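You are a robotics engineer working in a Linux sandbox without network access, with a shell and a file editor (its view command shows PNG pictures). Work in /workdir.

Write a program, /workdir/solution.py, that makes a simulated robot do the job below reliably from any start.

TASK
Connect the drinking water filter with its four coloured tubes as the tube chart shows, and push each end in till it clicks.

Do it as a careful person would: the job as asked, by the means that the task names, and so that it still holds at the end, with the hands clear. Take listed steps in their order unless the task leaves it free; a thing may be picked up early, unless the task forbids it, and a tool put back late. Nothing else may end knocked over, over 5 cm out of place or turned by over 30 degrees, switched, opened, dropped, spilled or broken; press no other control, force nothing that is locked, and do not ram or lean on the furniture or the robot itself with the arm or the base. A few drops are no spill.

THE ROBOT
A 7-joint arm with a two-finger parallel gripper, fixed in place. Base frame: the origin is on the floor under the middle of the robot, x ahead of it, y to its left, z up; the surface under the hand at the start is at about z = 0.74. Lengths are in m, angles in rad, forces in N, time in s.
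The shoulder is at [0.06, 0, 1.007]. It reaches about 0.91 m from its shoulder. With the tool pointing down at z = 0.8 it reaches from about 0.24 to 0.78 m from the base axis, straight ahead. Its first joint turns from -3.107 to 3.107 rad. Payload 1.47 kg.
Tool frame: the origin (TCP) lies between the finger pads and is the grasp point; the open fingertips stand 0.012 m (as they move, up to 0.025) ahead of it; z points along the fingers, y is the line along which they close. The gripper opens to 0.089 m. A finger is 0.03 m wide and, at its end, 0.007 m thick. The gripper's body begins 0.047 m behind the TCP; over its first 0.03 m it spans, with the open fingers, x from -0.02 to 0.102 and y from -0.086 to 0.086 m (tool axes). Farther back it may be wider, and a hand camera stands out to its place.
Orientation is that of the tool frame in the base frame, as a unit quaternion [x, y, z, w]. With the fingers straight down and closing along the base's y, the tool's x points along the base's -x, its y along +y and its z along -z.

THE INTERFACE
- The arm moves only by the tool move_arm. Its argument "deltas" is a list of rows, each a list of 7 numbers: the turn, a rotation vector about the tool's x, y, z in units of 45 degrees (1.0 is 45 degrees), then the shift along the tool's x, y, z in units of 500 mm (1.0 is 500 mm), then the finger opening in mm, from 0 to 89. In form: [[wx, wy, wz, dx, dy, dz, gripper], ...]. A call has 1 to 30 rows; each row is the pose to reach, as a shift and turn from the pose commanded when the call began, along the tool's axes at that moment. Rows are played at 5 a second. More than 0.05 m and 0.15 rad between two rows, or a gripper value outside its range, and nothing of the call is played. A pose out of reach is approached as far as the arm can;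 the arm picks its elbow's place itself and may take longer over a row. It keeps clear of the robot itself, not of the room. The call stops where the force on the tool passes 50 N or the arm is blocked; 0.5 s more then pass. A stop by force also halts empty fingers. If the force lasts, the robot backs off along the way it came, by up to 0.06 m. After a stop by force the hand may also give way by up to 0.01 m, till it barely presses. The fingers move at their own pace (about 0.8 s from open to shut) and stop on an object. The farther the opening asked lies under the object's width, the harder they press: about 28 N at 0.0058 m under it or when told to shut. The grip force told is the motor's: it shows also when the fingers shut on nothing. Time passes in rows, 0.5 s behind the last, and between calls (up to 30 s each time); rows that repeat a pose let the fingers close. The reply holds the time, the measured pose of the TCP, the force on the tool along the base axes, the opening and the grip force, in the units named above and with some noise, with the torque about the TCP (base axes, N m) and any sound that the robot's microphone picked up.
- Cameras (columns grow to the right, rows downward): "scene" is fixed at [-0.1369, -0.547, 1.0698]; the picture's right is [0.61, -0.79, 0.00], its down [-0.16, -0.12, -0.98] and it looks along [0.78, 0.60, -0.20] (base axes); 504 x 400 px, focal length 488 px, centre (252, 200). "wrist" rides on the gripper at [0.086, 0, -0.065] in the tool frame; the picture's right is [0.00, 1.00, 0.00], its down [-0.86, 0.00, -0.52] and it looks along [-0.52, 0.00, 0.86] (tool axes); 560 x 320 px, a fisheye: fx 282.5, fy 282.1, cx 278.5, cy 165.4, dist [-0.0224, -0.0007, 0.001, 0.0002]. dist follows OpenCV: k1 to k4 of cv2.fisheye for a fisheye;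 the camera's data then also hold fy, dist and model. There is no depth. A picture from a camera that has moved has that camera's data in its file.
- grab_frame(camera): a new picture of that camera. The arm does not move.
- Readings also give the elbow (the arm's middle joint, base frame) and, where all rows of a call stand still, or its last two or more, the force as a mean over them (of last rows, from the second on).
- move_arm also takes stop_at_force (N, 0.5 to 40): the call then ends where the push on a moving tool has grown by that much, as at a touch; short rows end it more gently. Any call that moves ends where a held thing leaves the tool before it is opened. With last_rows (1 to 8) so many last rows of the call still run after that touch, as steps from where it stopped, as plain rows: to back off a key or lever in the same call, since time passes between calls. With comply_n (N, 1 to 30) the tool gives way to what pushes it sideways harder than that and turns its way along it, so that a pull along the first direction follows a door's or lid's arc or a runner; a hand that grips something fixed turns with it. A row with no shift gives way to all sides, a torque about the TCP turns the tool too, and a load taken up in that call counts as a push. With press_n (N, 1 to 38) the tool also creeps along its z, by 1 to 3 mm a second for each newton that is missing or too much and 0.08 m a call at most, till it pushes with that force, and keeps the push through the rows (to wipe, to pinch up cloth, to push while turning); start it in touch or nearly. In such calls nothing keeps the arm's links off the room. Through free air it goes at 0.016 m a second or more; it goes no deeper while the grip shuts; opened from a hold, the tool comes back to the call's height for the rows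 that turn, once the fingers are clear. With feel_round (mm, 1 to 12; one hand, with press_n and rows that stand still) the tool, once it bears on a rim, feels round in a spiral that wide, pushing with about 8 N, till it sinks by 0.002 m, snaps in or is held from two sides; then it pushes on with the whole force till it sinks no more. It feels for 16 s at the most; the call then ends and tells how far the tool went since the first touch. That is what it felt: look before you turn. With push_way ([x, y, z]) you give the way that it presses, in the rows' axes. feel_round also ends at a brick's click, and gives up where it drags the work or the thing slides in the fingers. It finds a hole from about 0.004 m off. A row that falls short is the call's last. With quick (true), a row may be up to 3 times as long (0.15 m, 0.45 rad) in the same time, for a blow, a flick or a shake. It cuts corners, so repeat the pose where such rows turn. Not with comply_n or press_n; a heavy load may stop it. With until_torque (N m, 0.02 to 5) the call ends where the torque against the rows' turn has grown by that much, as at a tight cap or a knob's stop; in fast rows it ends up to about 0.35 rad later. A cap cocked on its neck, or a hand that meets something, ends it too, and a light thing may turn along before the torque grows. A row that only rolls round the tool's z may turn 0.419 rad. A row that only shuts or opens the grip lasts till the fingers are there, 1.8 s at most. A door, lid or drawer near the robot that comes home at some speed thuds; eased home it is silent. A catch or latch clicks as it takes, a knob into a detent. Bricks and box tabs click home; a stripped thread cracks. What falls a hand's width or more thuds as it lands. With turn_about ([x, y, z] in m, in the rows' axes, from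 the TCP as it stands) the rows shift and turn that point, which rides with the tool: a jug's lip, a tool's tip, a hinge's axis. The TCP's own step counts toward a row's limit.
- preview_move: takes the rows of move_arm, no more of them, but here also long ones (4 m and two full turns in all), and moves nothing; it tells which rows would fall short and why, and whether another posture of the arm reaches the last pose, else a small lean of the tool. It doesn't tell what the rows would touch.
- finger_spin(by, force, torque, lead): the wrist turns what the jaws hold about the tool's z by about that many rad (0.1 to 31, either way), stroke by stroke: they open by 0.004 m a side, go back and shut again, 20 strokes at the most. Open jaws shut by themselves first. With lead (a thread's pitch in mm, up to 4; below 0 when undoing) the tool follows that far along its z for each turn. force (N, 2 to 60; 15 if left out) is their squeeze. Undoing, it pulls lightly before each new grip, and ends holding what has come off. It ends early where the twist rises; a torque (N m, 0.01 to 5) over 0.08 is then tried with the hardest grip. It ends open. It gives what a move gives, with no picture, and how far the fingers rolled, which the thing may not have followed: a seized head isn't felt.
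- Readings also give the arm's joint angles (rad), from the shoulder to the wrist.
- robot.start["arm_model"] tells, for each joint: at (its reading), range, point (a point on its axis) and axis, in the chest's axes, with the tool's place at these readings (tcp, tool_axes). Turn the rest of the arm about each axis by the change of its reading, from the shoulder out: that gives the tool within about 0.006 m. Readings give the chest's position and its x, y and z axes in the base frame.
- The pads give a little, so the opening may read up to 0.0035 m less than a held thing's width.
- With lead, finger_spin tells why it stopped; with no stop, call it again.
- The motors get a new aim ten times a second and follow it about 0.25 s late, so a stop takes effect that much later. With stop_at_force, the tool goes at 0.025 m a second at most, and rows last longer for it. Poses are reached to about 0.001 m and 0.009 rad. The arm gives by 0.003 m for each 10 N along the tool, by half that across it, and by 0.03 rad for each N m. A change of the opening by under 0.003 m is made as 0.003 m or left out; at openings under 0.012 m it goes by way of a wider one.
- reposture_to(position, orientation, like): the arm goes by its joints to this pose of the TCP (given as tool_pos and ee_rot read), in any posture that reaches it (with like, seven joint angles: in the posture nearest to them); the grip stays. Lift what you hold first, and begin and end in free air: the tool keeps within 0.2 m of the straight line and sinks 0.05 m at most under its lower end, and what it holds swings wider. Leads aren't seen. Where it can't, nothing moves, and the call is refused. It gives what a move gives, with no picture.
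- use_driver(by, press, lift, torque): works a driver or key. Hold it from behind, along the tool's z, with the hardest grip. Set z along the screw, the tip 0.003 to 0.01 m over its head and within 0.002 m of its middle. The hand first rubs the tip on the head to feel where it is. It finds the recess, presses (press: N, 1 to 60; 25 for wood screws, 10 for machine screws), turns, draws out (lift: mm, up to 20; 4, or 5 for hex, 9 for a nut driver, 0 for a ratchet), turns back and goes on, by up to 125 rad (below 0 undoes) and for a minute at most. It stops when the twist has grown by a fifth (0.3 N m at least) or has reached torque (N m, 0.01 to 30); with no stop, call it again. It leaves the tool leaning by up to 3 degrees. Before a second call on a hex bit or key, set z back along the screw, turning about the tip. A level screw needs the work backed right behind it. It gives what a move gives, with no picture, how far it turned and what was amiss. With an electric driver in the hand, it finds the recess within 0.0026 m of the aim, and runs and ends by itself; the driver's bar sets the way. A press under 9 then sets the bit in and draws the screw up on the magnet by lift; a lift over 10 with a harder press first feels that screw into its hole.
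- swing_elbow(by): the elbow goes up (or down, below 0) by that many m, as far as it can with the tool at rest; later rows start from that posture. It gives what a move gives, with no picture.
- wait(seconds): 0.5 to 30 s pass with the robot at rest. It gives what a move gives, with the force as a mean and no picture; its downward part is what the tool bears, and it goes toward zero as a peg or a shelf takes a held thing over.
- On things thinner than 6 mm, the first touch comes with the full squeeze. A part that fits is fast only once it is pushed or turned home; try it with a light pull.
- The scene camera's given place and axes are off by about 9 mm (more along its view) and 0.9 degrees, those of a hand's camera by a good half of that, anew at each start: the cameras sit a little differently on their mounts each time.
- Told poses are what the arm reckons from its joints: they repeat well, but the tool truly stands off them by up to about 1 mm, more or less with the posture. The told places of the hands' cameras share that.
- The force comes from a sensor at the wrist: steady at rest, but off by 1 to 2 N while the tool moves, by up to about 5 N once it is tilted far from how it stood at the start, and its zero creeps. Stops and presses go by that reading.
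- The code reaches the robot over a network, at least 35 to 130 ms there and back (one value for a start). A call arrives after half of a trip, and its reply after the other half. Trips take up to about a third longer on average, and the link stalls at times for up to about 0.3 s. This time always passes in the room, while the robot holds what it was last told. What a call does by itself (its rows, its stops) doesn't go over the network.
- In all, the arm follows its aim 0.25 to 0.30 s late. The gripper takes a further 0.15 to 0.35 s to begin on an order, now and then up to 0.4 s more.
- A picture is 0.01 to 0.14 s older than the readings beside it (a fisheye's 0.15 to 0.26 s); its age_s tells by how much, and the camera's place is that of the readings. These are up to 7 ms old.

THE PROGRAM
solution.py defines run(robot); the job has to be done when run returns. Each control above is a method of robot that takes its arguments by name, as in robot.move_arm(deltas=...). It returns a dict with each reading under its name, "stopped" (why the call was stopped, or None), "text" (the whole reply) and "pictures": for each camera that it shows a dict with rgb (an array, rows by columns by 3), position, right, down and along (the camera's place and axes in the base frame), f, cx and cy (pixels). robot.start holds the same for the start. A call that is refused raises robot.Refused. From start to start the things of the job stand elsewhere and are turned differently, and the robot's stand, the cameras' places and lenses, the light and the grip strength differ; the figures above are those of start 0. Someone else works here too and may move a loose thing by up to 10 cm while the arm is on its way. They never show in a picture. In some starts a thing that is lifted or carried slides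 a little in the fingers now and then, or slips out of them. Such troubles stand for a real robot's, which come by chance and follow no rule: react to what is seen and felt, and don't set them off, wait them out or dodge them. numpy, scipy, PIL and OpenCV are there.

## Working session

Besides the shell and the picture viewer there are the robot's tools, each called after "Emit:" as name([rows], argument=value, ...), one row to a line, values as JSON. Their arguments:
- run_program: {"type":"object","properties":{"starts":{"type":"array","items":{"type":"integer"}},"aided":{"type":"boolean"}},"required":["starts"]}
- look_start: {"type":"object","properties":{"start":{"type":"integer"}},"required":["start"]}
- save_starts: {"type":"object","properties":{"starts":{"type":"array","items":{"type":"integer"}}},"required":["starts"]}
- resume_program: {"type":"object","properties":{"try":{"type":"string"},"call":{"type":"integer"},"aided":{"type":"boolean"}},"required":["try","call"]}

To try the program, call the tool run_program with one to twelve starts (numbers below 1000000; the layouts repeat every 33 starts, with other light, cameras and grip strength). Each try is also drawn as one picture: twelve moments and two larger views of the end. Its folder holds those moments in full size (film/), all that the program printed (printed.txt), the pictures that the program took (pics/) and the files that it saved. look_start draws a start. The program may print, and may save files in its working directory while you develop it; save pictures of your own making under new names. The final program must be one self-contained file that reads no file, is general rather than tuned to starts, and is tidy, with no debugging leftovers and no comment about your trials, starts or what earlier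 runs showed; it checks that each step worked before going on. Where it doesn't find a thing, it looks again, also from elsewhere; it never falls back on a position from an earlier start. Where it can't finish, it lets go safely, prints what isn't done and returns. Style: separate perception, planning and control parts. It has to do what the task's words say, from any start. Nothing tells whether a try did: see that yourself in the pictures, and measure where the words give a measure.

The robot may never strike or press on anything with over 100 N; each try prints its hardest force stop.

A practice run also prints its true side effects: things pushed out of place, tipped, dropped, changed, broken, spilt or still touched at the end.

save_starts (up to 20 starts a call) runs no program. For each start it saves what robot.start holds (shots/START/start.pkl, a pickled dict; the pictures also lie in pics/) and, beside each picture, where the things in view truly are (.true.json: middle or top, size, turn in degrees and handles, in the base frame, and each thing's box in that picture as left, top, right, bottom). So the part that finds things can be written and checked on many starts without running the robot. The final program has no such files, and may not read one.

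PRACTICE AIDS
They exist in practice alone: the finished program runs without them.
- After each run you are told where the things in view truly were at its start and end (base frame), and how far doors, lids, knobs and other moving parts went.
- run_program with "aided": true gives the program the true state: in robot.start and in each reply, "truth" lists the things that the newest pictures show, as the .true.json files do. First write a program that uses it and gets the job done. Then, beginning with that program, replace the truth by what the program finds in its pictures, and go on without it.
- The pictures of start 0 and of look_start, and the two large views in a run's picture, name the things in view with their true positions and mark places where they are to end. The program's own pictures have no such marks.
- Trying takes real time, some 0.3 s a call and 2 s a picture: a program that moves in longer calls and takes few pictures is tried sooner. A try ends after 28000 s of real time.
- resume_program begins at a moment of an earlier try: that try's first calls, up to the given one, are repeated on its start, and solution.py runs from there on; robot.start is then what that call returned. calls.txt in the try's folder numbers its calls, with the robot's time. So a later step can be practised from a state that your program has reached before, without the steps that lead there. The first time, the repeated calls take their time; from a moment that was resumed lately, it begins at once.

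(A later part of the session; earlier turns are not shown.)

```bash
cd /workdir && cat src/g_geom.py src/h_room.py src/i_plan.py
```

```text
class Pose:
    """A place of the TCP with the hand's azimuth (not wrapped, as the wrist has stops), pitch and roll."""

    def __init__(self, position, angles):
        self.position, self.angles = np.array(position, float), np.array([*angles, 0.0][:3], float)
        self.frame = hand_frame(*self.angles)

    @staticmethod
    def holding(point, target, angles):
        """The pose that puts a point of the tool frame on a target."""
        pose = Pose(target, angles)
        pose.position -= pose.frame @ point
        return pose

    def at(self, points):
        return self.position + np.asarray(points) @ self.frame.T

    def shifted(self, shift):
        return Pose(self.position + shift, self.angles)

    def turned(self, vector, about):
        angles = hand_angles(turn(vector) @ self.frame)
        angles[0] = self.angles[0] + wrap(angles[0] - self.angles[0])
        return Pose(about + turn(vector) @ (self.position - about), angles)

    def backed(self, distance):
        return self.shifted(-distance * self.frame[:, 2])

    def levelled(self, most):
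        return Pose(self.position, [self.angles[0], *np.clip(self.angles[1:], -most, most)])

    def distance(self, other):
        return np.linalg.norm(self.position - other.position) + 0.1 * np.linalg.norm(self.angles - other.angles)

    def towards(self, goal, step=0.04, turn_step=0.12):
        """Evenly spaced poses on the way to a goal."""
        shift, swing = goal.position - self.position, goal.angles - self.angles
        count = int(max(1, np.ceil(np.linalg.norm(shift) / step), np.ceil(np.abs(swing).sum() / turn_step)))
        return [Pose(self.position + shift * k / count, self.angles + swing * k / count) for k in range(1, count + 1)]

    def bearing(self):
        return azimuth_of(self.position - SHOULDER)

    def stretch(self):
        """How far the wrist is from the shoulder."""
        back = SHOULDER - self.at([0.0, 0.0, -0.247])
        along = back @ self.frame[:, 2]
        return np.hypot(along, np.sqrt(max(back @ back - along ** 2, 0)) - 0.076)

    def strain(self):
        """0 for a pose that is easily reached, up to 1 at the arm's limits, infinite beyond."""
        stretch, twist = self.stretch(), abs(self.angles[0] - self.bearing())
        if not STRETCH[0] <= stretch <= STRETCH[1] or twist > MAX_TWIST + 0.02:
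            return np.inf
        return max(0.0, (stretch - 0.58) / 0.05, (0.24 - stretch) / 0.08, (twist - 2.6) / 0.5)

    def unwound(self, near=None):
        """The same pose with its azimuth within the wrist's stops, on the side of the azimuth `near`."""
        near = self.bearing() if near is None else near
        azimuth = np.clip(near + wrap(self.angles[0] - near), self.bearing() - MAX_TWIST, self.bearing() + MAX_TWIST)
        return Pose(self.position, [azimuth, *self.angles[1:]])

    def in_reach(self):
        """The nearest pose towards or away from the shoulder that the arm reaches."""
        pose = self
        for _ in range(6):
            excess = pose.stretch() - np.clip(pose.stretch(), *STRETCH)
            if excess:
                pose = pose.shifted(-1.1 * excess * heading(pose.bearing()))
        return pose


def viewpoint(target, distance, azimuth, tilt):
    """The pose from which the hand camera sees a target above the fingers, looking `tilt` off the vertical."""
    sight = CAMERA_PITCH - 0.14
    return Pose.holding(CAMERA_AT + distance * np.array([-np.sin(sight), 0.0, np.cos(sight)]), target, [azimuth, sight - tilt])


class Hold:
    """How an end sits in the fingers: its shoulder and axis in the tool frame."""

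    def __init__(self, shoulder, lean):
        self.shoulder, self.lean = np.array(shoulder, float), lean
        self.axis = np.array([np.sin(lean), 0.0, np.cos(lean)])
        self.back = np.array([np.cos(lean), 0.0, -np.sin(lean)])

    @staticmethod
    def planned(lean, depth):
        """The fingers' corners reach `depth` past the axis and stay clear of the port when the end is home."""
        hold = Hold([-0.015, 0.0, 0.025], lean)
        hold.shoulder += depth * hold.back + (min((depth + 0.0066) * np.tan(lean), 0.03 * np.sin(lean)) + 0.003) * hold.axis
        return hold

    @staticmethod
    def centred(lean, depth):
        """The middle of the sleeve lies at the middle of the fingertips, whose corners reach `depth` past it."""
        hold = Hold([0.0, 0.0, 0.025], lean)
        hold.shoulder += (depth - 0.015 * abs(np.cos(lean))) * hold.back + SLEEVE_LENGTH / 2 * hold.axis
        return hold

    @staticmethod
    def pressing(lean):
        """The "shoulder" is the place of the fingertips that bears on a sleeve's back."""
        return Hold([0.011, 0.0, 0.025], max(lean, 0.5))

    @staticmethod
    def taken(pose, end):
        """The hold after the fingers have centred an end at this pose."""
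        middle, axis = (end.middle - pose.position) @ pose.frame * [1, 0, 1], unit(end.axis @ pose.frame * [1, 0, 1])
        return Hold(middle + axis * SLEEVE_LENGTH / 2, np.arctan2(axis[0], axis[2]))

    def on(self, end, side, near=None):
        """The pose that holds an end so, with the hand towards `side` of it."""
        back = unit(side - end.axis * (side @ end.axis))
        frame = (np.outer(end.axis, self.axis) + np.outer(back, self.back)
                 + np.outer(np.cross(end.axis, back), np.cross(self.axis, self.back)))
        angles = Pose(end.shoulder - frame @ self.shoulder, hand_angles(frame)).unwound(near).angles
        return Pose.holding(self.shoulder - self.axis * SLEEVE_LENGTH / 2, end.middle, angles)

    def upright(self, shoulder, azimuth):
        """The pose that holds the end stem down."""
        return Pose.holding(self.shoulder, shoulder, [azimuth, -self.lean])

    def end(self, pose):
        return End(pose.at(self.shoulder), pose.frame @ self.axis)



def holds(kind, leans, depths):
    """Holds with their costs, from the costs of leans (in degrees) and of depths."""
    return [(kind(np.radians(lean), depth), leans[lean] + depths[depth]) for lean in leans for depth in depths]


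EASY_HOLD = Hold.planned(0.65, 0.011)
FIRST_HOLDS = holds(Hold.planned, {32: 0.3, 39: 0.0, 45: 0.2, 53: 1.2}, {0.0064: 0.4, 0.011: 0.0})
SECOND_HOLDS = holds(Hold.planned, {25: 0.8, 32: 0.0, 39: 0.1, 45: 0.4, 52: 1.2, 60: 2.0, 68: 2.8}, {0.0064: 0.9, 0.012: 0.0})
MOVING_HOLDS = holds(Hold.centred, {45: 0.6, 65: 0.0, 85: 0.0, 105: 0.3}, {0.0052: 0.4, 0.011: 0.0})
PIECE_HOLDS = holds(Hold.centred, {70: 0.5, 90: 0.0}, {0.0052: 0.0})
LEG_HOLDS = holds(Hold.centred, {45: 0.0, 62: 0.0, 90: 0.0}, {0.014: 0.0})

def arch(first, second, length):
    """Points along a tube of this length that runs between two ends."""
    a, b = (end.shoulder - 0.033 * end.axis for end in (first, second))
    t = np.linspace(0, 1, 40)[:, None]
    for reach in np.arange(0.02, 0.3, 0.01):
        points = (1 - t) ** 3 * a + 3 * (1 - t) * t * ((1 - t) * (a - reach * first.axis) + t * (b - reach * second.axis)) + t ** 3 * b
        if np.linalg.norm(np.diff(points, axis=0), axis=1).sum() > length:
            break
    return points


def hanging_tube(tube, plug, end):
    """Points that cover where a half-connected tube is likely to be: two legs up to a bend that leans outwards."""
    out, t = heading(azimuth_of(end.middle - plug.middle)), np.linspace(0, 1, 24)[:, None]
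    bends = [plug.shoulder + tube.reach * (out + lean * np.cross(UP, out)) + tube.rise * (1 - abs(lean)) * UP for lean in (-0.2, 0, 0.2)]
    legs = [(leg.shoulder - 0.033 * leg.axis, -0.18 * tube.length * leg.axis) for leg in (plug, end)]
    return np.concatenate([(1 - t * t) * foot + 2 * t * (1 - t) * way + t * t * bend for foot, way in legs for bend in bends])


Hanging = namedtuple("Hanging", "end course")


class Room:
    """What the hand has to keep off: solid things, and the tubes, which give way."""

    def __init__(self, filter_, ends=(), tubes=(), arches=()):
        self.filter, self.ends, self.tube_points, self.arches = filter_, list(ends), list(tubes), list(arches)
        self.sleeves = np.array([end.shoulder - d * end.axis for end in ends for d in (0.003, 0.013, 0.023)]).reshape(-1, 3)
        self.tubes = cKDTree(np.concatenate([np.zeros((1, 3)), *tubes]))

    def adding(self, ends=(), tubes=()):
        return Room(self.filter, self.ends + list(ends), self.tube_points + list(tubes), self.arches)

    def floor(self, point):
        """The height of the board or the table under a point."""
        x, y, _ = np.abs(self.filter.to_local(point))
        return self.filter.table_z + (BOARD_HEIGHT if x < 0.112 and y < 0.215 else 0.0)

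    def solid(self, points):
        """Distance from the table, the filter, the sleeves and the chart."""
        x, y, z = np.moveaxis(self.filter.to_local(points), -1, 0)
        row, mirrored, side = x - np.clip(np.rint(x / 0.072), -1, 1) * 0.072, x * np.sign(y) + 0.072, np.abs(y)

        def outside(*gaps):
            return np.sqrt(sum(np.maximum(gap, 0) ** 2 for gap in gaps))

        parts = [z, outside(np.abs(x) - 0.112, side - 0.215, z - BOARD_HEIGHT),
                 outside(np.hypot(row, z - 0.045) - 0.027, side - 0.108),
                 outside(np.hypot(row, side - 0.125) - 0.0105, z - PORT_HEIGHT),
                 outside(np.hypot(mirrored, side - 0.185) - 0.0105, z - PORT_HEIGHT),
                 outside(np.abs(mirrored) - 0.014, np.abs(side - 0.192) - 0.021, z - 0.042),
                 outside(0.94 * (0.135 - x) + 0.34 * z, side - 0.3, z - 0.28)]
        parts += [np.linalg.norm(points - sleeve, axis=-1) - 0.009 for sleeve in self.sleeves]
        return np.min(parts, axis=0)

    def soft(self, points):
        """Distance from the tubes; a finished arch counts as thicker the higher it is, as it may lean to a side."""
        distances = [self.tubes.query(points, distance_upper_bound=0.1)[0]]
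        for course in self.arches:
            gaps = cdist(points.reshape(-1, 3), course) - ARCH_SWAY * (course[:, 2] - course[0, 2])
            distances.append(gaps.min(1).reshape(points.shape[:-1]))
        return np.min(distances, axis=0) - TUBE_RADIUS

    def gaps(self, poses):
        """For each pose and each ball of the hand: the gap to the solid things, and to the tubes."""
        balls = hand_balls(OPENING)
        centres = np.array([pose.at(balls[:, :3]) for pose in poses])
        return self.solid(centres) - balls[:, 3], self.soft(centres) - balls[:, 3]

    def tightness(self, poses, pad_gap=0.002):
        """For each pose: 0 with room all round the hand, more where it is tight, infinite where it collides."""
        solid, soft = self.gaps(poses)
        pads, rest = solid[:, :PADS].min(1), solid[:, PADS:].min(1)
        cost = (2 * np.clip(1 - rest / 0.015, 0, 1) ** 2 + np.clip(1 - soft.min(1) / 0.012, 0, 3.5) ** 2
                + 4 * np.clip(-soft[:, :PADS].min(1) / 0.002, 0, 1))
        return np.where((pads < pad_gap) | (rest < 0.003), np.inf, cost + 0.7 * np.clip(1 - (pads - pad_gap) / 0.006, 0, 1))



class Scene:
    """What is known of the filter and the tubes."""

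    def __init__(self, filter_):
        self.filter, self.plugged, self.proud = filter_, set(), set()
        self.places = {tube: [] for tube in TUBES}
        self.lying = {tube: np.zeros((0, 3)) for tube in TUBES}
        self.hanging = {}

    def plugs(self, tube):
        return [End(self.filter.port(port), -UP) for port in tube.ports if port in self.plugged]

    def record(self, port, height):
        """Keep how high a sleeve stands in a port: home, proud of it, or not there at all."""
        self.plugged = self.plugged | {port} if np.isfinite(height) else self.plugged - {port}
        self.proud = self.proud | {port} if HOME_HEIGHT < height < np.inf else self.proud - {port}

    def move_filter(self, filter_):
        def motion(points):
            return filter_.to_base(self.filter.to_local(points))

        self.hanging = {tube: Hanging(end.moved(motion), motion(course)) for tube, (end, course) in self.hanging.items()}
        self.filter = filter_

    def crowding(self, tube, top):
        """For each of AZIMUTHS: how much a plugged tube leads towards a hand at its port."""
        return 3 * np.maximum(np.cos(AZIMUTHS - azimuth_of(self.course(tube).mean(0) - top)), 0)

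    def course(self, tube):
        """Points along a tube."""
        plugs = self.plugs(tube)
        if len(plugs) == 2:
            return arch(*plugs, tube.length)
        return self.hanging[tube].course if plugs else self.lying[tube]

    def room(self, without=None):
        tubes = [tube for tube in TUBES if tube is not without]
        ends = [plug for tube in TUBES for plug in self.plugs(tube)]
        ends += [self.hanging[tube].end for tube in tubes if len(self.plugs(tube)) == 1]
        return Room(self.filter, ends, [self.course(tube) for tube in tubes if len(self.plugs(tube)) < 2],
                    [self.course(tube) for tube in tubes if len(self.plugs(tube)) == 2])

    def free(self, points):
        """Whether a loose end or tube can be at these points."""
        x, y, z = points.T
        inside = (x > 0.15) & (x < 0.95) & (np.abs(y) < 0.6) & (z > self.filter.table_z) & (z < 1.03)
        plugs = [End(self.filter.port(port) + UP * height, -UP) for port in self.plugged for height in (0.0, 0.008)]
        inside[inside] = Room(self.filter, plugs).solid(points[inside]) > 0.003
        return inside

    def note(self, views):
        """Keep what some views show of the tubes that lie on the table."""
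        for tube in TUBES:
            if not self.plugs(tube):
                old = self.lying[tube]
                unseen = np.isnan([view.values(view.clear, old) for view in views]).sum(0) > len(views) - 2
                seen = lying_tube(views, tube.colour, self.filter.table_z + 0.005, self.free)
                self.lying[tube] = np.concatenate([old[unseen], seen])

Grasp = namedtuple("Grasp", "cost end hold side pose approach")
Swing = namedtuple("Swing", "cost grasp around azimuth")
AZIMUTHS = np.radians(np.arange(-225, 226, 7.5))


def through(start, *goals):
    """Evenly spaced poses, all in reach, from a start through some goals."""
    poses = [pose.in_reach() for a, b in zip((start,) + goals, goals) if a.distance(b) > 1e-6 for pose in a.towards(b)]
    return poses[:-1] + [goals[-1]]


def plan_route(start, goal, room):
    """Poses that lead to a goal. Near tubes the hand only goes along its fingers or up and down, so as not to hook one.

    It stands about upright for wide turns, as the wrist may flip over otherwise.
    """
    most = 0.25 if abs(goal.angles[0] - start.angles[0]) > 0.6 else np.pi
    solid, soft = room.gaps([start, goal])
    solid_margin, soft_margin = np.minimum(solid.min(0) - 0.001, 0.03), np.minimum(soft.min(0) - 0.001, 0.035)
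    best_cost, best = np.inf, None
    for height, leave, arrive in itertools.product((0.0, 0.88, 0.96, 1.03, STATION_Z), (0.0, 0.07), (0.0, 0.07)):
        near = start.backed(leave), goal.backed(arrive)
< truncated lines 302-417 >
...tart, *swing_path(hold, start, plug, top, swing))[2:]
        brushing = np.clip(1 - room.gaps(path)[1].min(1) / 0.008, 0, 3)
        if not best or swing.cost + brushing.sum() < best.cost:
            best = swing._replace(cost=swing.cost + brushing.sum())
    return best


def swing_path(hold, start, plug, top, swing):
    """Poses that take a second end round its plug and over a port, keeping the tube off the hand."""
    around, azimuth = swing.around, swing.azimuth
    begin = hold.end(start).middle - plug.shoulder
    radius, span = max(np.linalg.norm(begin[:2]), 0.055), np.linalg.norm(top - plug.shoulder)
    arc = np.sign(around) * max(abs(around) - 0.8 * np.arccos(min(radius / span, 1)), 0)
    points = [radius * heading(azimuth_of(begin) + angle) for angle in np.linspace(0, arc, 2 + int(abs(arc) / 0.2))]
    points = np.concatenate([points, np.linspace(points[-1], top - plug.shoulder, 13)[1:]])
    progress = np.cumsum([0, *np.linalg.norm(np.diff(points, axis=0), axis=1)])
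    turned = np.unwrap(np.arctan2(points[:, 1], points[:, 0]))
    turned -= turned[0]
    azimuths = start.angles[0] + turned + (azimuth - start.angles[0] - turned[-1]) * progress / progress[-1]
    azimuths = np.clip(azimuths, *sorted((start.angles[0], azimuth)))
    poses = [start.shifted(UP * 0.02)]
    for point, angle in zip(plug.shoulder + points[:-1] + UP * SWING_HEIGHT, azimuths):
        beyond = max(np.cos(angle - azimuth_of(point - SHOULDER)), 0)
        poses.append(Pose.holding(hold.shoulder, point, [angle, -hold.lean + beyond * (hold.lean + 0.1)]).in_reach())
    return poses + [Pose.holding(hold.shoulder, top + UP * SWING_HEIGHT, [azimuth, HOVER_PITCH])]


def expected_hanging(tube, top, azimuth, room, splayed=True):
    """How a tube comes to rest when one end is plugged in and the other hangs towards an azimuth.

    A free end that is set down beyond the board stays at the board's edge.
    """
    for aside in tube.aside + splayed * tube.splay * np.linspace(0, 0.8, 15):
        shoulder = top + aside * heading(azimuth) - UP * tube.drop
        if room.floor(shoulder - 0.01 * heading(azimuth)) == room.filter.table_z:
            break
    shoulder[2] = max(shoulder[2], room.floor(shoulder) + STEM_LENGTH)
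    end = End(shoulder, -UP + (6 * (aside - tube.aside) - 0.2) * heading(azimuth))
    return Hanging(end, hanging_tube(tube, End(top, -UP), end))


def hanging_azimuth(tube, hand_azimuth, side):
    """A free end hangs on the tool's +y or -y side, a little away from the hand."""
    return hand_azimuth - side * np.radians(115 if tube.splay else 103)


def landing_pose(tube, hold, top, azimuth, side):
    """The pose beside a port from which a first end goes over to it, drawing the free end along the table."""
    return hold.upright(top + tube.splay * heading(hanging_azimuth(tube, azimuth, side)) + UP * 0.03, azimuth)


def hanging_side(view, tube, end, azimuth, room):
    """On which side of the hand a view shows the free end of a held tube: 1, -1, or 0 if it is unclear."""
    areas = [colour_near(view, tube.colour, expected_hanging(tube, end.shoulder, way, room, False).end.middle, 0.04)
             for way in (hanging_azimuth(tube, azimuth, 1), hanging_azimuth(tube, azimuth, -1))]
    print(" areas", np.round(np.array(areas) * 1e6))  #DBG
    return int(np.sign(areas[0] - areas[1])) if max(areas) > 3 * min(areas) + 6e-5 else 0


class FirstPlanner:
    """Chooses the port and the hand's azimuth for a tube's first end, so that its second end is easy to fetch."""

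    def __init__(self, tube, room):
        self.tube, self.room, self.later = tube, room, {}
        self.ways = np.radians(np.arange(0, 360, 15))
        for port, other in (tube.ports, tube.ports[::-1]):
            plug, known = End(room.filter.port(port), -UP), {}
            costs = np.array([self._rate(plug, way, room.filter.port(other), known) for way in self.ways])
            self.later[port] = 0.5 * costs + 0.25 * (np.roll(costs, 1) + np.roll(costs, -1))

    def _rate(self, plug, way, top, known):
        hanging = expected_hanging(self.tube, plug.shoulder, way, self.room)
        spread = np.linalg.norm((hanging.end.shoulder - plug.shoulder)[:2]) - self.tube.aside
        lane = hanging.end.middle + np.linspace(-0.6 * spread - 0.08 * self.tube.splay, 0.35 * self.tube.splay, 8)[:, None] * heading(way)
        gap = self.room.solid(np.concatenate([lane + UP * 0.012, lane + UP * 0.04])).min() - SLEEVE_RADIUS
        if gap < 0.004 or self.room.solid(hanging.course).min() < 0.002:
            return 30.0
        plan = plan_second(hanging, plug, top, self.room.adding([plug]), rough=True, known=known)
        return 20.0 if plan is None else min(plan.cost, 20.0) + 2 * max(1 - gap / 0.02, 0) + 25 * spread

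    def second_cost(self, port, way):
        """How hard the second end is to fetch when the tube hangs this way from a port."""
        return np.interp(way, self.ways, self.later[port], period=2 * np.pi)

    def best(self, hold, side):
        """(cost, port, azimuth) for a held end whose tube hangs to this side."""
        plans = []
        for port in self.tube.ports:
            top = self.room.filter.port(port)
            landings = [landing_pose(self.tube, hold, top, azimuth, side) for azimuth in AZIMUTHS]
            costs = (np.maximum(insertion_costs(hold, top, self.room), self.room.tightness(landings) + [pose.strain() for pose in landings])
                     + self.second_cost(port, hanging_azimuth(self.tube, AZIMUTHS, side)))
            plans.append((costs.min(), port, AZIMUTHS[costs.argmin()]))
        return min(plans)


def plan_lay_down(start, room, ways):
    """Where to lay a held tube in front of the filter, its stem pointing one of some ways along it: first and last shoulder."""
    plans = []
    for x, y, way in itertools.product((-0.27, -0.245, -0.22), np.arange(-0.2, 0.21, 0.05), ways):
        first, last = room.filter.to_base([[x, y - way * 0.2, LYING_HEIGHT], [x, y, LYING_HEIGHT]])
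        gaps = np.minimum(room.soft(np.linspace(first, last, 11)), 0.08)
        strain = max(hold.on(End(last, last - first), UP).strain() for hold in (EASY_HOLD, Hold.centred(1.5, 0.011)))
        cost = (-100 * gaps[-4:].min() - 20 * gaps.min() + np.linalg.norm((first - start.position)[:2]) + 2 * abs(y)
                + 10 * x + 4 * min(strain, 5))
        plans.append((cost, first, last))
    return min(plans, key=lambda plan: plan[0])[1:]


def trailing_side(grasp, ends, lying):
    """Whether the rest of a loose tube lies on the +y (1) or the -y (-1) side of the hand that takes one end."""
    others = [end.middle for end in ends if end is not grasp.end]
    rest = others[0] if others else lying.mean(0) if len(lying) else grasp.end.middle
    return 1 if (rest - grasp.end.middle) @ grasp.pose.frame[:, 1] >= 0 else -1


def plan_first(ends, lying, room, planner, failed):
    """The best grasp for plugging a loose tube in, as (cost, grasp, side the tube will hang on), or None."""
    plans, known = [], {}
    for end in ends:
        for grasp in grasps_of(end, room.adding([other for other in ends if other is not end]), FIRST_HOLDS, failed)[:40]:
            side = trailing_side(grasp, ends, lying)
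            key = (side, *grasp.hold.shoulder)
            if key not in known:
                known[key] = planner.best(grasp.hold, side)[0]
            plans.append((grasp.cost + known[key] + 5 * (1 - end.match), grasp, side))
    return min(plans, key=lambda plan: plan[0], default=None)


def plan_move(ends, lying, room, planner, failed):
    """The best grasp for just moving a tube, by the end that is better to plug in first, or None."""
    later = {side: min(planner.best(EASY_HOLD, side)[0], 12) for side in (1, -1)}
    grasps = [grasp for end in ends
              for grasp in grasps_of(end, room.adding([other for other in ends if other is not end]), MOVING_HOLDS, failed)[:1]]
    return min(grasps, default=None,
               key=lambda grasp: grasp.cost + 5 * (1 - grasp.end.match) + 0.4 * later[trailing_side(grasp, ends, lying)])


def plan_piece(points, room, failed):
    """The best grasp of a lying tube between its ends, rather far from its middle, or None."""
    level = np.column_stack([points[:, :2], np.full(len(points), room.filter.table_z + LYING_HEIGHT)])
    grasps = [grasp._replace(cost=grasp.cost + 30 * max(0.06 - np.linalg.norm(piece.middle - level.mean(0)), 0))
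              for piece in straight_pieces(level) for grasp in grasps_of(piece, room, PIECE_HOLDS, failed, 1)]
    return min(grasps, key=lambda grasp: grasp.cost, default=None)


def plan_leg(hanging, room, failed):
    """The best grasp of a half-connected tube at or near its free end, or None."""
    end, course = hanging
    grasps = grasps_of(end, room.adding(tubes=[course]), MOVING_HOLDS, failed)[:1]
    for piece in straight_pieces(course):
        if np.linalg.norm(piece.middle - end.middle) < 0.1 and piece.axis @ (end.middle - piece.middle) > 0:
            rest = course[np.linalg.norm(course - piece.middle, axis=1) > 0.025]
            grasps += grasps_of(piece, room.adding([end], [rest]), LEG_HOLDS, failed, 18)[:1]
    return min(grasps, key=lambda grasp: grasp.cost + 15 * np.linalg.norm(grasp.end.middle - end.middle), default=None)


def plan_swivel(hanging, plug, way, later, room):
    """How to turn a plug in its port for its tube to hang a better way: the hand's azimuths before and after, or None."""
    taking = insertion_costs(EASY_HOLD, plug.shoulder, room.adding([hanging.end], [hanging.course]))
    turning = insertion_costs(EASY_HOLD, plug.shoulder, room)
    plans = [(np.inf, None)]
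    for sense in (1, -1):
        for steps in range(1, 17):
            angle = sense * steps * (AZIMUTHS[1] - AZIMUTHS[0])
            passing = plug.shoulder + turn(UP * angle) @ (hanging.end.middle - plug.shoulder)
            if room.solid(np.append(passing[:2], max(passing[2], room.filter.table_z + 0.03))) < 0.004:
                break
            for first in range(max(0, -sense * steps), len(AZIMUTHS) - max(0, sense * steps)):
                cost = taking[first] + turning[first + sense * np.arange(steps + 1)].max() + later(way + angle)
                plans.append((cost + 3 * np.exp(-(angle / 0.45) ** 2) + 0.3 * abs(angle), (AZIMUTHS[first], AZIMUTHS[first] + angle)))
    return min(plans, key=lambda plan: plan[0])[1]


def inspection_views(room, side):
    """Poses that show the plugs at one end of the filter, as close as the tubes allow."""
    target, views = room.filter.to_base([0.0, side * 0.14, PORT_HEIGHT + 0.01]), []
    for azimuth in room.filter.pose[3] + side * np.radians([145, 115, 80]):
        poses = [viewpoint(target, distance, azimuth, tilt).in_reach() for distance in (0.25, 0.29, 0.33) for tilt in (0.85, 0.7)]
        views += [pose for pose, gaps in zip(poses, room.gaps(poses)[1]) if gaps.min() > 0.025][:1]
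    return views


def drag_path(start, course, room):
    """Poses that draw a tube away from the chart, which it could pick up otherwise; none if it lies clear of it."""
    x, y, _ = room.filter.to_local(course).T
    under = x[np.abs(y) < 0.36].max(initial=0.0) - 0.115
    if under < 0:
        return []
    outwards = np.sign(room.filter.to_local(start.position)[1])
    paths = [through(start, start.shifted(UP * height), start.shifted(room.filter.axes @ [-length, outwards * aside * length, height]).in_reach())
             for length in [min(under + 0.06, 0.2)] for height in (0.04, 0.07, 0.1) for aside in (0.4, 0.0)]
    return next((path for path in paths if room.gaps(path[1:])[0].min() > 0.015), paths[-1])


def lift_path(hold, start, over, pitch):
    """Poses that raise a held end over a point, level the hand and bring it to a pitch."""
    first = start.shifted(UP * 0.025).in_reach()
    last = Pose.holding(hold.shoulder, over, [start.angles[0], pitch]).in_reach().unwound(start.angles[0])
    return through(start, first, last)


def carry_path(hold, start, goal, filter_):
    """Poses that take a hanging tube from one place to another, round the front of the filter."""
    begin, end = (filter_.to_local(hold.end(pose).shoulder) for pose in (start, goal))
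    corners = [begin, [end[0], end[1], begin[2]]]
    if begin[1] * end[1] < 0:
        corners[1:1] = [[min(x, -0.16), y, begin[2]] for x, y in ((begin[0], 0.12 * np.sign(begin[1])), (end[0], 0.12 * np.sign(end[1])))]
    corners = filter_.to_base(corners)
    progress = np.cumsum([0, *np.linalg.norm(np.diff(corners, axis=0), axis=1)]) + 1e-6
    poses = [Pose.holding(hold.shoulder, corner, start.angles + (goal.angles - start.angles) * part)
             for corner, part in zip(corners, progress / progress[-1])]
    return through(start, *[pose.unwound(pose.angles[0]) for pose in poses], goal)


def station_over(pose):
    """An easy pose high over another."""
    bearing = pose.bearing()
    place = SHOULDER + heading(bearing) * np.clip(np.linalg.norm((pose.position - SHOULDER)[:2]), 0.36, 0.46)
    return Pose([place[0], place[1], STATION_Z], [pose.angles[0], 0.0]).unwound(pose.angles[0])


class HoleSearch:
    """Odds for where a port's hole is from the place aimed at. A held end shifts mainly along the hand, not across it."""

    def __init__(self):
        self.offsets = np.mgrid[-0.014:0.0141:0.0005, -0.005:0.0051:0.0005].reshape(2, -1).T
        self.odds = sum(weight * np.exp(-np.sum((self.offsets / spread) ** 2, axis=1) / 2)
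                        for weight, spread in ((1.0, (0.0015, 0.0008)), (0.1, (0.006, 0.001)), (0.005, (0.006, 0.003))))
        self.catches = cdist(self.offsets, self.offsets) < 0.0014

    def best(self):
        return self.offsets[np.argmax(self.catches @ self.odds)]

    def missed(self, offset, depth):
        """Take in a touch that went `depth` past the rim: on the rim, in the hole's chamfer, or (infinite) beside the port."""
        distances = np.linalg.norm(self.offsets - offset, axis=1) * 1000
        if depth < 0.0007:
            self.odds *= np.interp(distances, (1.0, 2.8, 9.5, 12.5), (0.1, 1.0, 1.0, 0.02))
        elif np.isfinite(depth):
            self.odds *= np.interp(distances, (0.5, 1.3, 2.5, 3.7, 9.5, 11.0), (0.25, 1.0, 1.0, 0.02, 0.02, 0.2))
        else:
            self.odds *= np.interp(distances, (8.0, 11.0), (0.01, 1.0))


def straight_push(aim, stem, force, moment, extra):
    """The next aim of a push on a stem: it yields to what would jam the stem, and presses down by `extra` more.

    The loaded arm bends up and outwards, which is made up for in advance.
    """
    out, reach = heading(aim.bearing()), np.linalg.norm((aim.position - SHOULDER)[:2])
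    bending = 0.03 * np.cross(stem - aim.position, UP) - 0.0016 * reach * np.cross(UP, out)
    shift = 0.00045 * force * [1, 1, 0] - extra * (0.00026 * out + 0.00135 * reach * UP)
    tilt = 0.04 * np.sign(moment) * np.maximum(np.abs(moment) - 0.03, 0) * [1, 1, 0] - extra * bending
    return aim.turned(tilt, stem).shifted(shift)
```

```bash
cd /workdir && sed -n 14,150p src/i_plan.py
```

```text
    """Poses that lead to a goal. Near tubes the hand only goes along its fingers or up and down, so as not to hook one.

    It stands about upright for wide turns, as the wrist may flip over otherwise.
    """
    most = 0.25 if abs(goal.angles[0] - start.angles[0]) > 0.6 else np.pi
    solid, soft = room.gaps([start, goal])
    solid_margin, soft_margin = np.minimum(solid.min(0) - 0.001, 0.03), np.minimum(soft.min(0) - 0.001, 0.035)
    best_cost, best = np.inf, None
    for height, leave, arrive in itertools.product((0.0, 0.88, 0.96, 1.03, STATION_Z), (0.0, 0.07), (0.0, 0.07)):
        near = start.backed(leave), goal.backed(arrive)
        raised = [pose.shifted(UP * max(height - pose.position[2], 0)).levelled(most) for pose in near]
        path = through(start, near[0], *raised, near[1], goal)
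        if len(path) < best_cost:
            solid, soft = room.gaps(path)
            crossing = room.gaps([raised[0].in_reach()] + through(*raised))[1].min()
            cost = (len(path) + 5000 * max((solid_margin - solid).max(), 0)
                    + 1500 * (max((soft_margin - soft).max(), 0) + max(0.03 - crossing, 0)))
            best_cost, best = min((best_cost, best), (cost, path), key=lambda option: option[0])
    return best


def plan_views(target, start, room, tilt, avoid=()):
    """Two poses that see a target from different ways, `tilt` off the vertical if they can."""
    poses = [viewpoint(target, distance, azimuth, t) for azimuth in AZIMUTHS[::2]
             for t in np.radians([-10, 5, 20, 35, 50, 62]) for distance in (0.19, 0.23, 0.28, 0.33)]
    poses = [pose for pose in poses if pose.strain() < 0.9]
    if len(poses) < 2:
        return []
    offsets = np.array([pose.at(CAMERA_AT) - target for pose in poses])
    sights = unit(offsets)
    lines = target + sights[:, None] * np.linspace(0.02, 0.19, 20)[:, None]
    solid, soft = (gaps.min(1) for gaps in room.gaps(poses))
    cost = (3 * np.clip(1 - room.solid(lines).min(1) / 0.012, 0, 1) + 6 * np.clip(1 - soft / 0.045, 0, 2)
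            + np.where((solid < 0.02) | (soft < 0.015), np.inf, 0) + 2 * (np.arccos(sights[:, 2]) - tilt) ** 2
            + 8 * np.linalg.norm(offsets, axis=1) + 0.5 * np.array([pose.strain() for pose in poses]))
    for sight in avoid:
        cost += 2 * np.clip((sights @ sight - 0.85) / 0.15, 0, 1)
    angles = np.array([pose.angles for pose in poses])
    parallax = np.arccos(np.clip(sights @ sights.T, -1, 1))
    total = (cost + 0.15 * np.abs(angles - start.angles).sum(1))[:, None] + cost + 6 * np.clip(0.75 - parallax, 0, 1)
    total += 0.3 * np.abs(angles[:, None] - angles).sum(-1)
    first, second = np.unravel_index(total.argmin(), total.shape)
    return [poses[first], poses[second]] if np.isfinite(total.min()) else []


def loop_views(target, start, room):
    """Three poses, far off and far apart, that show all of a half-connected tube."""
    poses = [viewpoint(target, distance, azimuth, tilt) for azimuth in AZIMUTHS[::3]
             for distance, tilt in ((0.35, 0.05), (0.35, 0.35), (0.35, 0.65), (0.41, 0.65))]
    poses = [pose for pose, solid, soft in zip(poses, *room.gaps(poses)) if pose.strain() < 0.9 and min(solid.min(), soft.min()) > 0.04]
    triples = np.array(list(itertools.combinations(range(len(poses)), 3)), int).reshape(-1, 3)
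    if not len(triples):
        return []
    a, b, c = unit([pose.at(CAMERA_AT) - target for pose in poses])[triples.T]
    first, _, last = np.array([pose.angles[0] for pose in poses])[triples.T]
    travel = last - first + np.minimum(np.abs(first - start.angles[0]), np.abs(last - start.angles[0]))
    best = triples[np.argmax(np.minimum(np.linalg.norm(np.cross(b - a, c - a), axis=1), 0.55) - 0.03 * travel)]
    poses = [poses[i] for i in best]
    return poses if abs(poses[0].angles[0] - start.angles[0]) < abs(poses[2].angles[0] - start.angles[0]) else poses[::-1]


def grasps_of(end, room, choices, failed=(), steps=36):
    """All ways to take an end that the hand has room and reach for, the best first; those like a failed pose last."""
    top = unit(np.cross(np.cross(end.axis, UP + [1e-4, 0, 0]), end.axis))
    sides = [turn(end.axis * angle) @ top for angle in np.arange(steps) * 2 * np.pi / steps]
    options = []
    for (hold, cost), side in itertools.product(choices, sides):
        if (hold.axis[2] * end.axis + hold.back[2] * side)[2] > -0.45:
            continue
        pose = hold.on(end, side)
        approach = unit(UP * (1 - abs(end.axis[2])) - pose.frame[:, 2] * abs(end.axis[2]))
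        cost += abs(pose.angles[2]) + max(pose.strain(), pose.shifted(approach * APPROACH).strain())
        cost += sum(3 * np.exp(-np.sum((other.frame - pose.frame) ** 2) / 0.3) for other in failed
                    if np.linalg.norm(other.position - pose.position) < 0.03)
        if np.isfinite(cost):
            options.append(Grasp(cost, end, hold, side, pose, approach))
    if not options:
        return []
    poses = [option.pose.shifted(option.approach * d) for option in options for d in (0.0, 0.018, APPROACH)]
    tight = room.tightness(poses).reshape(-1, 3).max(1)
    return sorted((option._replace(cost=option.cost + t) for option, t in zip(options, tight) if np.isfinite(t)),
                  key=lambda option: option.cost)


def insertion_costs(hold, top, room):
    """For each of AZIMUTHS: how hard it is to push a held end into the port at `top` from there and to leave."""
    poses = [hold.upright(top, azimuth) for azimuth in AZIMUTHS]
    away = [pose.backed(0.06) for pose in poses]
    strain = [max(pose.strain(), other.strain(), pose.shifted(UP * 0.04).strain()) for pose, other in zip(poses, away)]
    return strain + np.maximum(room.tightness(poses, -0.004), room.tightness(away))


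def swings(grasp, plug, top, costs):
    """Ways to bring a second end over to a port, round either side of the plug.

    The tube has to lead away from the hand all the way, or it winds round it, and should twist little.
    """
    def winding(angle):
        return np.clip((np.abs(angle - np.pi) - 1.6) / 0.5, 0, None) ** 2

    begin = azimuth_of(grasp.end.middle - plug.middle)
    short_way = wrap(azimuth_of(top - plug.shoulder) - begin)
    hand_turn = AZIMUTHS - grasp.pose.angles[0]
    lead = (begin + np.pi - grasp.pose.angles[0]) % (2 * np.pi)
    for around in (short_way, short_way - np.sign(short_way) * 2 * np.pi):
        total = (grasp.cost + costs + winding(lead) + winding(lead + around - hand_turn)
                 + 0.1 * (2 * around - hand_turn) ** 2 + 0.15 * np.abs(hand_turn) + 0.2 * abs(around))
        yield Swing(total.min(), grasp, around, AZIMUTHS[total.argmin()])


def plan_second(hanging, plug, top, room, failed=(), rough=False, known=None):
    """The best grasp of a half-connected tube's free end with its swing over to a port, or None."""
    known = {} if known is None else known
    choices, steps, tries = (SECOND_HOLDS[3:6:2], 18, 8) if rough else (SECOND_HOLDS, 36, 40)
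    options = []
    for grasp in grasps_of(hanging.end, room.adding(tubes=[hanging.course]), choices, failed, steps):
        key = tuple(grasp.hold.shoulder)
        if key not in known:
            known[key] = insertion_costs(grasp.hold, top, room)
        options += [swing for swing in swings(grasp, plug, top, known[key]) if np.isfinite(swing.cost)]
    best = None
    for swing in sorted(options, key=lambda swing: swing.cost)[:tries]:
        if best and swing.cost >= best.cost:
            break
        hold, start = swing.grasp.hold, swing.grasp.pose
        path = through(start, *swing_path(hold, start, plug, top, swing))[2:]
        brushing = np.clip(1 - room.gaps(path)[1].min(1) / 0.008, 0, 3)
        if not best or swing.cost + brushing.sum() < best.cost:
            best = swing._replace(cost=swing.cost + brushing.sum())
    return best


def swing_path(hold, start, plug, top, swing):
    """Poses that take a second end round its plug and over a port, keeping the tube off the hand."""
    around, azimuth = swing.around, swing.azimuth
    begin = hold.end(start).middle - plug.shoulder
    radius, span = max(np.linalg.norm(begin[:2]), 0.055), np.linalg.norm(top - plug.shoulder)
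```

```bash
cd /workdir && cat src/k_arm.py && sed -n 1,260p src/l_job.py
```

```text
class Arm:
    """Moves the hand through poses and keeps the newest readings."""

    def __init__(self, robot):
        self.robot, self.clicks = robot, 0
        self.opening = min(robot.start["gripper_width"], 0.089)
        if robot.start["grip_force"] > 10: self.opening = 0.0  #DBG
        self._read(robot.start, azimuth_of(robot.start["tool_pos"] - SHOULDER) - robot.start["joint angles"][6])
        self.aim = self.pose

    def _read(self, reply, azimuth):
        self.reply = reply
        self.clicks += any(line.startswith("heard") and ("snap" in line or "click" in line) for line in reply["text"].splitlines())
        self.width = reply["gripper_width"]
        self.wrench = np.array([reply["contact_force"], reply["ft_torque"]], float)
        self.pose = Pose(reply["tool_pos"], hand_angles(Rotation.from_quat(reply["ee_rot"]).as_matrix()))
        self.pose.angles[0] = azimuth + wrap(self.pose.angles[0] - azimuth)

    def _rows(self, poses):
        return [[*map(float, Rotation.from_matrix(self.aim.frame.T @ pose.frame).as_rotvec() / (np.pi / 4)),
                 *map(float, (pose.position - self.aim.position) @ self.aim.frame / 0.5), self.opening * 1000]
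                for pose in poses]

    def play(self, poses, **options):
        """Run through poses; False if the arm stopped or fell short."""
        poses = [pose for a, b in zip([self.aim] + poses, poses) for pose in a.towards(b, 0.048, 0.145)]
        for first in range(0, len(poses), 30):
            part = poses[first:first + 30]
            self._read(self.robot.move_arm(deltas=self._rows(part), **options), part[len(part) // 2].angles[0])
            dbg_move(self, part[-1])  #DBG
            if self.reply["stopped"] or "out of reach" in self.reply["text"] or "press_n" in options:
                self.aim = self.pose
                return False
            self.aim = part[-1]
        return True

    def go(self, goal, rest=0, step=0.04, **options):
        return self.play(self.aim.towards(goal, step) + [goal] * rest, **options)

    def reached(self, poses):
        """The number of the pose that the hand is nearest to."""
        return int(np.argmin([pose.distance(self.pose) for pose in poses]))

    def feel(self, poses, force=4):
        """Run slowly through poses; False where something resists twice, as a single stop may be the sensor's drift."""
        stuck = None
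        while not self.play(poses, stop_at_force=force):
            if not self.reply["stopped"] or stuck and stuck.distance(self.pose) < 0.02:
                return False
            stuck, poses = self.pose, poses[self.reached(poses):]
        return True

    def follow(self, route, room):
        """Run along a route, feeling the way near tubes; go back where something resists."""
        route = [self.aim] + route + route[-1:] * 2
        near = room.gaps(route)[1].min(1) < 0.012
        for careful, part in itertools.groupby(range(1, len(route)), lambda i: near[i - 1] or near[i]):
            poses = [route[i] for i in part]
            if not (self.feel(poses) if careful else self.play(poses)):
                if self.reply["stopped"]:
                    print("   RESISTS")  #DBG
                    self.play(route[:max(self.reached(route), 1)][::-1])
                return False
        return True

    def settled_wrench(self):
        """The force and the torque at rest, as a mean of a few readings."""
        readings = [self.robot.wait(seconds=0.5) for _ in range(3)]
        return np.mean([[reading["contact_force"], reading["ft_torque"]] for reading in readings], axis=0)

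    def grip(self, opening):
        self.opening = opening
        self.play([self.aim] * 4)

    def drifted(self):
        """Whether the elbow or the wrist has wandered off the upright posture, as they do over many moves."""
        joints = self.reply["joint angles"]
        return abs(joints[2]) > 0.9 or abs(joints[4]) > 1.7 or abs(joints[6] + self.aim.angles[0] - self.aim.bearing()) > 1.7

    def straighten(self, pose, room):
        """Rise into free air and go to a pose there, arriving with the elbow up."""
        self.follow(plan_route(self.aim, station_over(self.aim), room), room)
        if self.pose.position[2] < STATION_Z - 0.06:
            self.go(self.aim.shifted(UP * (STATION_Z - self.aim.position[2])).in_reach())
        like = [pose.bearing(), 0.0, 0.0, 1.8, 0.0, 1.3, pose.bearing() - pose.angles[0]]
        try:
            reply = self.robot.reposture_to(position=pose.position.tolist(), like=[float(angle) for angle in like],
                                            orientation=Rotation.from_matrix(pose.frame).as_quat().tolist())
        except self.robot.Refused as refusal:
            print("The arm keeps its posture:", refusal)
            return
        self._read(reply, pose.angles[0])
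        print("   reposture")  #DBG
        dbg_move(self, pose)  #DBG
        self.aim = self.pose if reply["stopped"] else pose

    def travel(self, goal, room):
        """Take the empty hand to a goal and let it settle there; False if it did not get there."""
        if not self.drifted() and self.follow(plan_route(self.aim, goal, room), room) and not self.drifted():
            return True
        self.straighten(station_over(goal), room)
        return self.follow(plan_route(self.aim, goal, room), room)


class Trouble(Exception):
    """A step did not work out."""


class Eyes:
    """Takes pictures with the hand camera."""

    def __init__(self, arm):
        self.arm, self.mount, self.cast = arm, np.zeros(6), np.ones(3)

    def look(self):
        reply = self.arm.robot.grab_frame(camera="wrist")
        dbg_pic(self.arm, reply, self.mount, self.cast)  #DBG
        view = View(reply["pictures"]["wrist"], self.mount, self.cast)
        fingers = hand_balls(self.arm.width)[:FINGERS]
        view.hide(self.arm.pose.at(fingers[:, :3]), fingers[:, 3])
        return view

    def look_from(self, pose, room=None, plugs=()):
        """A view from a pose, with the sleeves of some plugs blanked out."""
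        if room:
            self.arm.travel(pose, room)
        else:
            self.arm.play(through(self.arm.aim, pose) + [pose] * 2)
        view = self.look()
        view.hide(np.reshape([plug.middle for plug in plugs], (-1, 3)), [SLEEVE_RADIUS] * len(plugs))
        return view

    def overviews(self, room=None):
        """Views from high over the places where the filter may stand."""
        for x, y in ((0.6, 0.03), (0.55, 0.2), (0.55, -0.15), (0.45, 0.0)):
            azimuth = np.copysign(2.45, self.arm.aim.angles[0])
            yield self.look_from(viewpoint([x, y, TABLE_Z + PORT_HEIGHT], 0.34, azimuth, 0.26).in_reach(), room)

    def survey(self):
        """Calibrate the camera on the filter; gives the filter's pose and the views taken."""
        for overview in self.overviews():
            rough = search_filter(overview)
            if rough is None:
                continue
            way, views = np.sign(self.arm.aim.angles[0]), [overview]
            for y, distance, azimuth, tilt in SURVEY:
                target = rough.to_base([0.0, way * y, PORT_HEIGHT])
                views.append(self.look_from(viewpoint(target, distance, way * np.radians(azimuth), np.radians(tilt)).in_reach()))
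            fitted = calibrate(views, rough)
            if fitted:
                self.mount, filter_ = fitted
                self.cast = white_balance(views[3], filter_)
                for view in views:
                    view.cast = self.cast
                return filter_, views
        raise Trouble("the filter was not found")

    def follow_filter(self, scene):
        """Find the filter again, in case it has been moved."""
        for view in self.overviews(scene.room()):
            rough = search_filter(view, scene.filter.table_z)
            fits = [refit_filter([view], guess, (0.015, 0.006, 0.003)) for guess in (scene.filter, rough) if guess]
            fitted, rings = max(fits, key=lambda fit: fit[1])
            print(" follow", [(f.pose.round(3), n) for f, n in fits])  #DBG
            if rings >= 2:
                return scene.move_filter(fitted)
            if rough:
                return scene.move_filter(rough) if np.linalg.norm(rough.pose[:2] - scene.filter.pose[:2]) > 0.015 else None


class Hand:
    """Grips, carries and pushes in tube ends."""

    def __init__(self, arm):
        self.arm, self.hold, self.width, self.trail, self.unloaded = arm, None, 0.0, [], arm.wrench

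    def end(self):
        return self.hold.end(self.arm.pose)

    def close_on(self, end, pose, approach, widths):
        over = pose.shifted(approach * 0.025)
        if not self.arm.feel(self.arm.aim.towards(over) + over.towards(pose, 0.01) + [pose], 5):
            raise Trouble("something is in the fingers' way")
        hold = Hold.taken(self.arm.pose, end)
        self.arm.grip(0.0)
        if not widths[0] < self.arm.width < widths[1]:
            raise Trouble("the fingers have not caught it")
        self.hold, self.width, self.trail = hold, self.arm.width, [pose]

    def open(self):
        if self.arm.opening < OPENING:
            self.arm.grip(OPENING)
        self.hold = None

    def check(self):
        if self.arm.width < self.width - 0.004 or "left the tool" in self.arm.reply["text"]:
            self.hold = None
            raise Trouble("it slipped out of the fingers")

    def carry(self, poses, careful=False):
        done = self.arm.feel(poses, 5) if careful else self.arm.play(poses)
        self.trail += poses if done else poses[:self.arm.reached(poses)]
        self.check()
        if not done:
            raise Trouble("it is caught on the way")

    def draw_back(self):
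        """Take the open fingers off whatever is between them."""
        self.open()
        self.trail = []
        away = self.arm.aim.backed(0.09)
        self.arm.feel(through(self.arm.aim, away.in_reach()) + [away.in_reach()])

    def put_back(self):
        """Return what is held to where it was taken, and draw back."""
        if self.hold:
            way = [self.arm.aim] + self.trail[::-1]
            low = next(i for i, pose in enumerate(way) if pose.distance(way[-1]) < 0.15)
            if self.arm.play(way[1:low]):
                self.arm.feel(way[low:], 5)
        self.draw_back()

    def height_over(self, top):
        print("   h", ((self.end().shoulder - top) * 1000).round(1))  #DBG
        return self.end().shoulder[2] - top[2]

    def touch(self, spot, azimuth, start, force):
        """Lower the stem on a spot of a port's top, from a height: how far it sinks past the top, infinite if nothing stops it."""
        above = self.hold.upright(spot + UP * (STEM_LENGTH + start), azimuth)
        clear = self.arm.aim.shifted(UP * max(above.position[2] - self.arm.aim.position[2], 0.0))
        self.carry([clear] + clear.towards(above, 0.01) + [above])
        touched = not self.arm.go(above.shifted(-UP * (start + 0.011)), step=0.001, stop_at_force=force)
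        self.check()
        depth = STEM_LENGTH - self.height_over(spot)
        return depth if touched and depth < 0.009 else np.inf

    def find_hole(self, top, azimuth):
        """Set the stem into a port's hole: feel how high the rim is, then try the likeliest places."""
        axes, search = np.array([heading(azimuth), heading(azimuth + np.pi / 2)]), HoleSearch()
        self.carry(self.arm.aim.towards(self.hold.upright(top + UP * (STEM_LENGTH + 0.008), azimuth), 0.01))
        self.unloaded = self.arm.settled_wrench()
        for offset in RIM_SPOTS:
            depth = self.touch(top + offset @ axes, azimuth, 0.008, 4)
            if np.isfinite(depth):
                break
            search.missed(offset, depth)
        else:
            raise Trouble("the port is not felt")
        self.hold = Hold(self.hold.shoulder - depth * self.hold.axis, self.hold.lean)
        search.missed(offset, 0.0)
        for _ in range(TOUCHES):
            offset = search.best()
            depth = self.touch(top + offset @ axes, azimuth, 0.003, 6)
            print("  touch", offset * 1000, round(depth * 1000, 1))  #DBG
            if 0.0027 < depth < np.inf:
                return
            search.missed(offset, depth)
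        raise Trouble("the port's hole was not found")

    def load(self, point):
        """The force on the hand, and its moment about a point."""
        force, torque = self.arm.wrench - self.unloaded
        return force, torque + np.cross(self.arm.pose.position - point, force)

    def push(self, top, lowest, limit):
        """Push down ever harder, twisting to and fro against the friction, till the click, a height or a force."""
        stem = top - UP * 0.005
        for twist in (0.07, *[-0.14, 0.14] * 9):
            force, moment = self.load(stem)
            print("   push %.1f" % (self.height_over(top) * 1000), force.round(1), moment.round(2), np.degrees(self.arm.pose.angles).round(1))  #DBG
            if self.arm.clicks or self.height_over(top) < lowest or force[2] > limit:
                break
            aim = straight_push(self.arm.aim, stem, force, moment, 0.0 if np.hypot(*force[:2]) > 3.5 else 3.0)
            if not self.arm.go(aim.turned(UP * twist, stem), step=0.0025, rest=1):
                break
        self.arm.go(self.arm.pose)
        self.open()

    def seat(self, top, azimuth, lean):
        """Push an end that stands in a port: with a fresh grip, then with the fingertips on the back of its sleeve."""
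        self.hold = Hold.planned(lean, 0.011)
        self.arm.go(self.hold.upright(top + UP * 0.008, azimuth), step=0.01)
        self.unloaded = self.arm.settled_wrench()
        self.arm.grip(0.0)
        if not SLEEVE_WIDTHS[0] < self.arm.width < SLEEVE_WIDTHS[1]:
            return self.open()
        self.push(top, 0.001, 34)
        if not self.arm.clicks:
            self.hold = Hold.pressing(lean)
            above = self.hold.upright(top + UP * (SLEEVE_LENGTH + STEM_LENGTH + 0.003), azimuth)
            self.arm.go(above, step=0.01)
            self.unloaded = self.arm.settled_wrench()
            self.arm.grip(0.01)
            if not self.arm.go(above.shifted(-UP * 0.022), step=0.002, stop_at_force=3):
                self.push(top, SLEEVE_LENGTH - 0.001, 29)
            self.open()

    def insert(self, top, azimuth):
        lean, self.arm.clicks = self.hold.lean, 0
        self.find_hole(top, azimuth)
        self.push(top, 0.001, 34)
        if not self.arm.clicks:
            self.seat(top, azimuth, lean)


class Job:
    """Connects the tubes one after the other."""

    def __init__(self, robot):
        self.arm = Arm(robot)
        self.eyes, self.hand = Eyes(self.arm), Hand(self.arm)
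        self.scene, self.failed = None, []

    def run(self):
        self.arm.opening = OPENING
        filter_, views = self.eyes.survey()
        self.scene = Scene(filter_)
        self.scene.note(views)
        for tube in TUBES:
            self.scene.places[tube] = likely_places(views, tube.colour, self.scene.room(), self.scene.free)[:2]
        self.connect_all()

    def connect_all(self):
        for _ in range(ROUNDS):
            for tube in TUBES:
                self.connect(tube)
            self.inspect()
            if not self.undone():
                break

    def undone(self):
        home = self.scene.plugged - self.scene.proud if self.scene else ()
        return [f"{tube.colour} tube in {port}" for tube in TUBES for port in tube.ports if port not in home]

    def park(self):
        self.hand.open()
        if self.scene:
            self.arm.travel(station_over(self.arm.aim), self.scene.room())

    def connect(self, tube):
        """Do whatever a tube still needs; after trouble, look again and go on from what is found."""
        for _ in range(ATTEMPTS):
            try:
                dbg_state(self)  #DBG
                for port in self.scene.proud.intersection(tube.ports):
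                    self.press_again(tube, port)
                if not self.scene.plugs(tube):
                    self.plug_first(tube)
                    dbg_state(self)  #DBG
                if len(self.scene.plugs(tube)) == 1:
                    self.plug_second(tube)
                return
            except Trouble as trouble:
                print(f"The {tube.colour} tube: {trouble}.")
                if self.hand.trail and not self.hand.hold:
                    self.scene.places[tube] = [[*self.arm.pose.position[:2], TABLE_Z + 0.02]] + self.scene.places[tube][:1]
                self.hand.put_back()
                self.eyes.follow_filter(self.scene)

    def places_to_look(self, tube):
        """Where a tube's loose ends may be: first the known places, then what a scan of the table shows."""
        known = list(np.array(self.scene.places[tube]))
        yield from known
```

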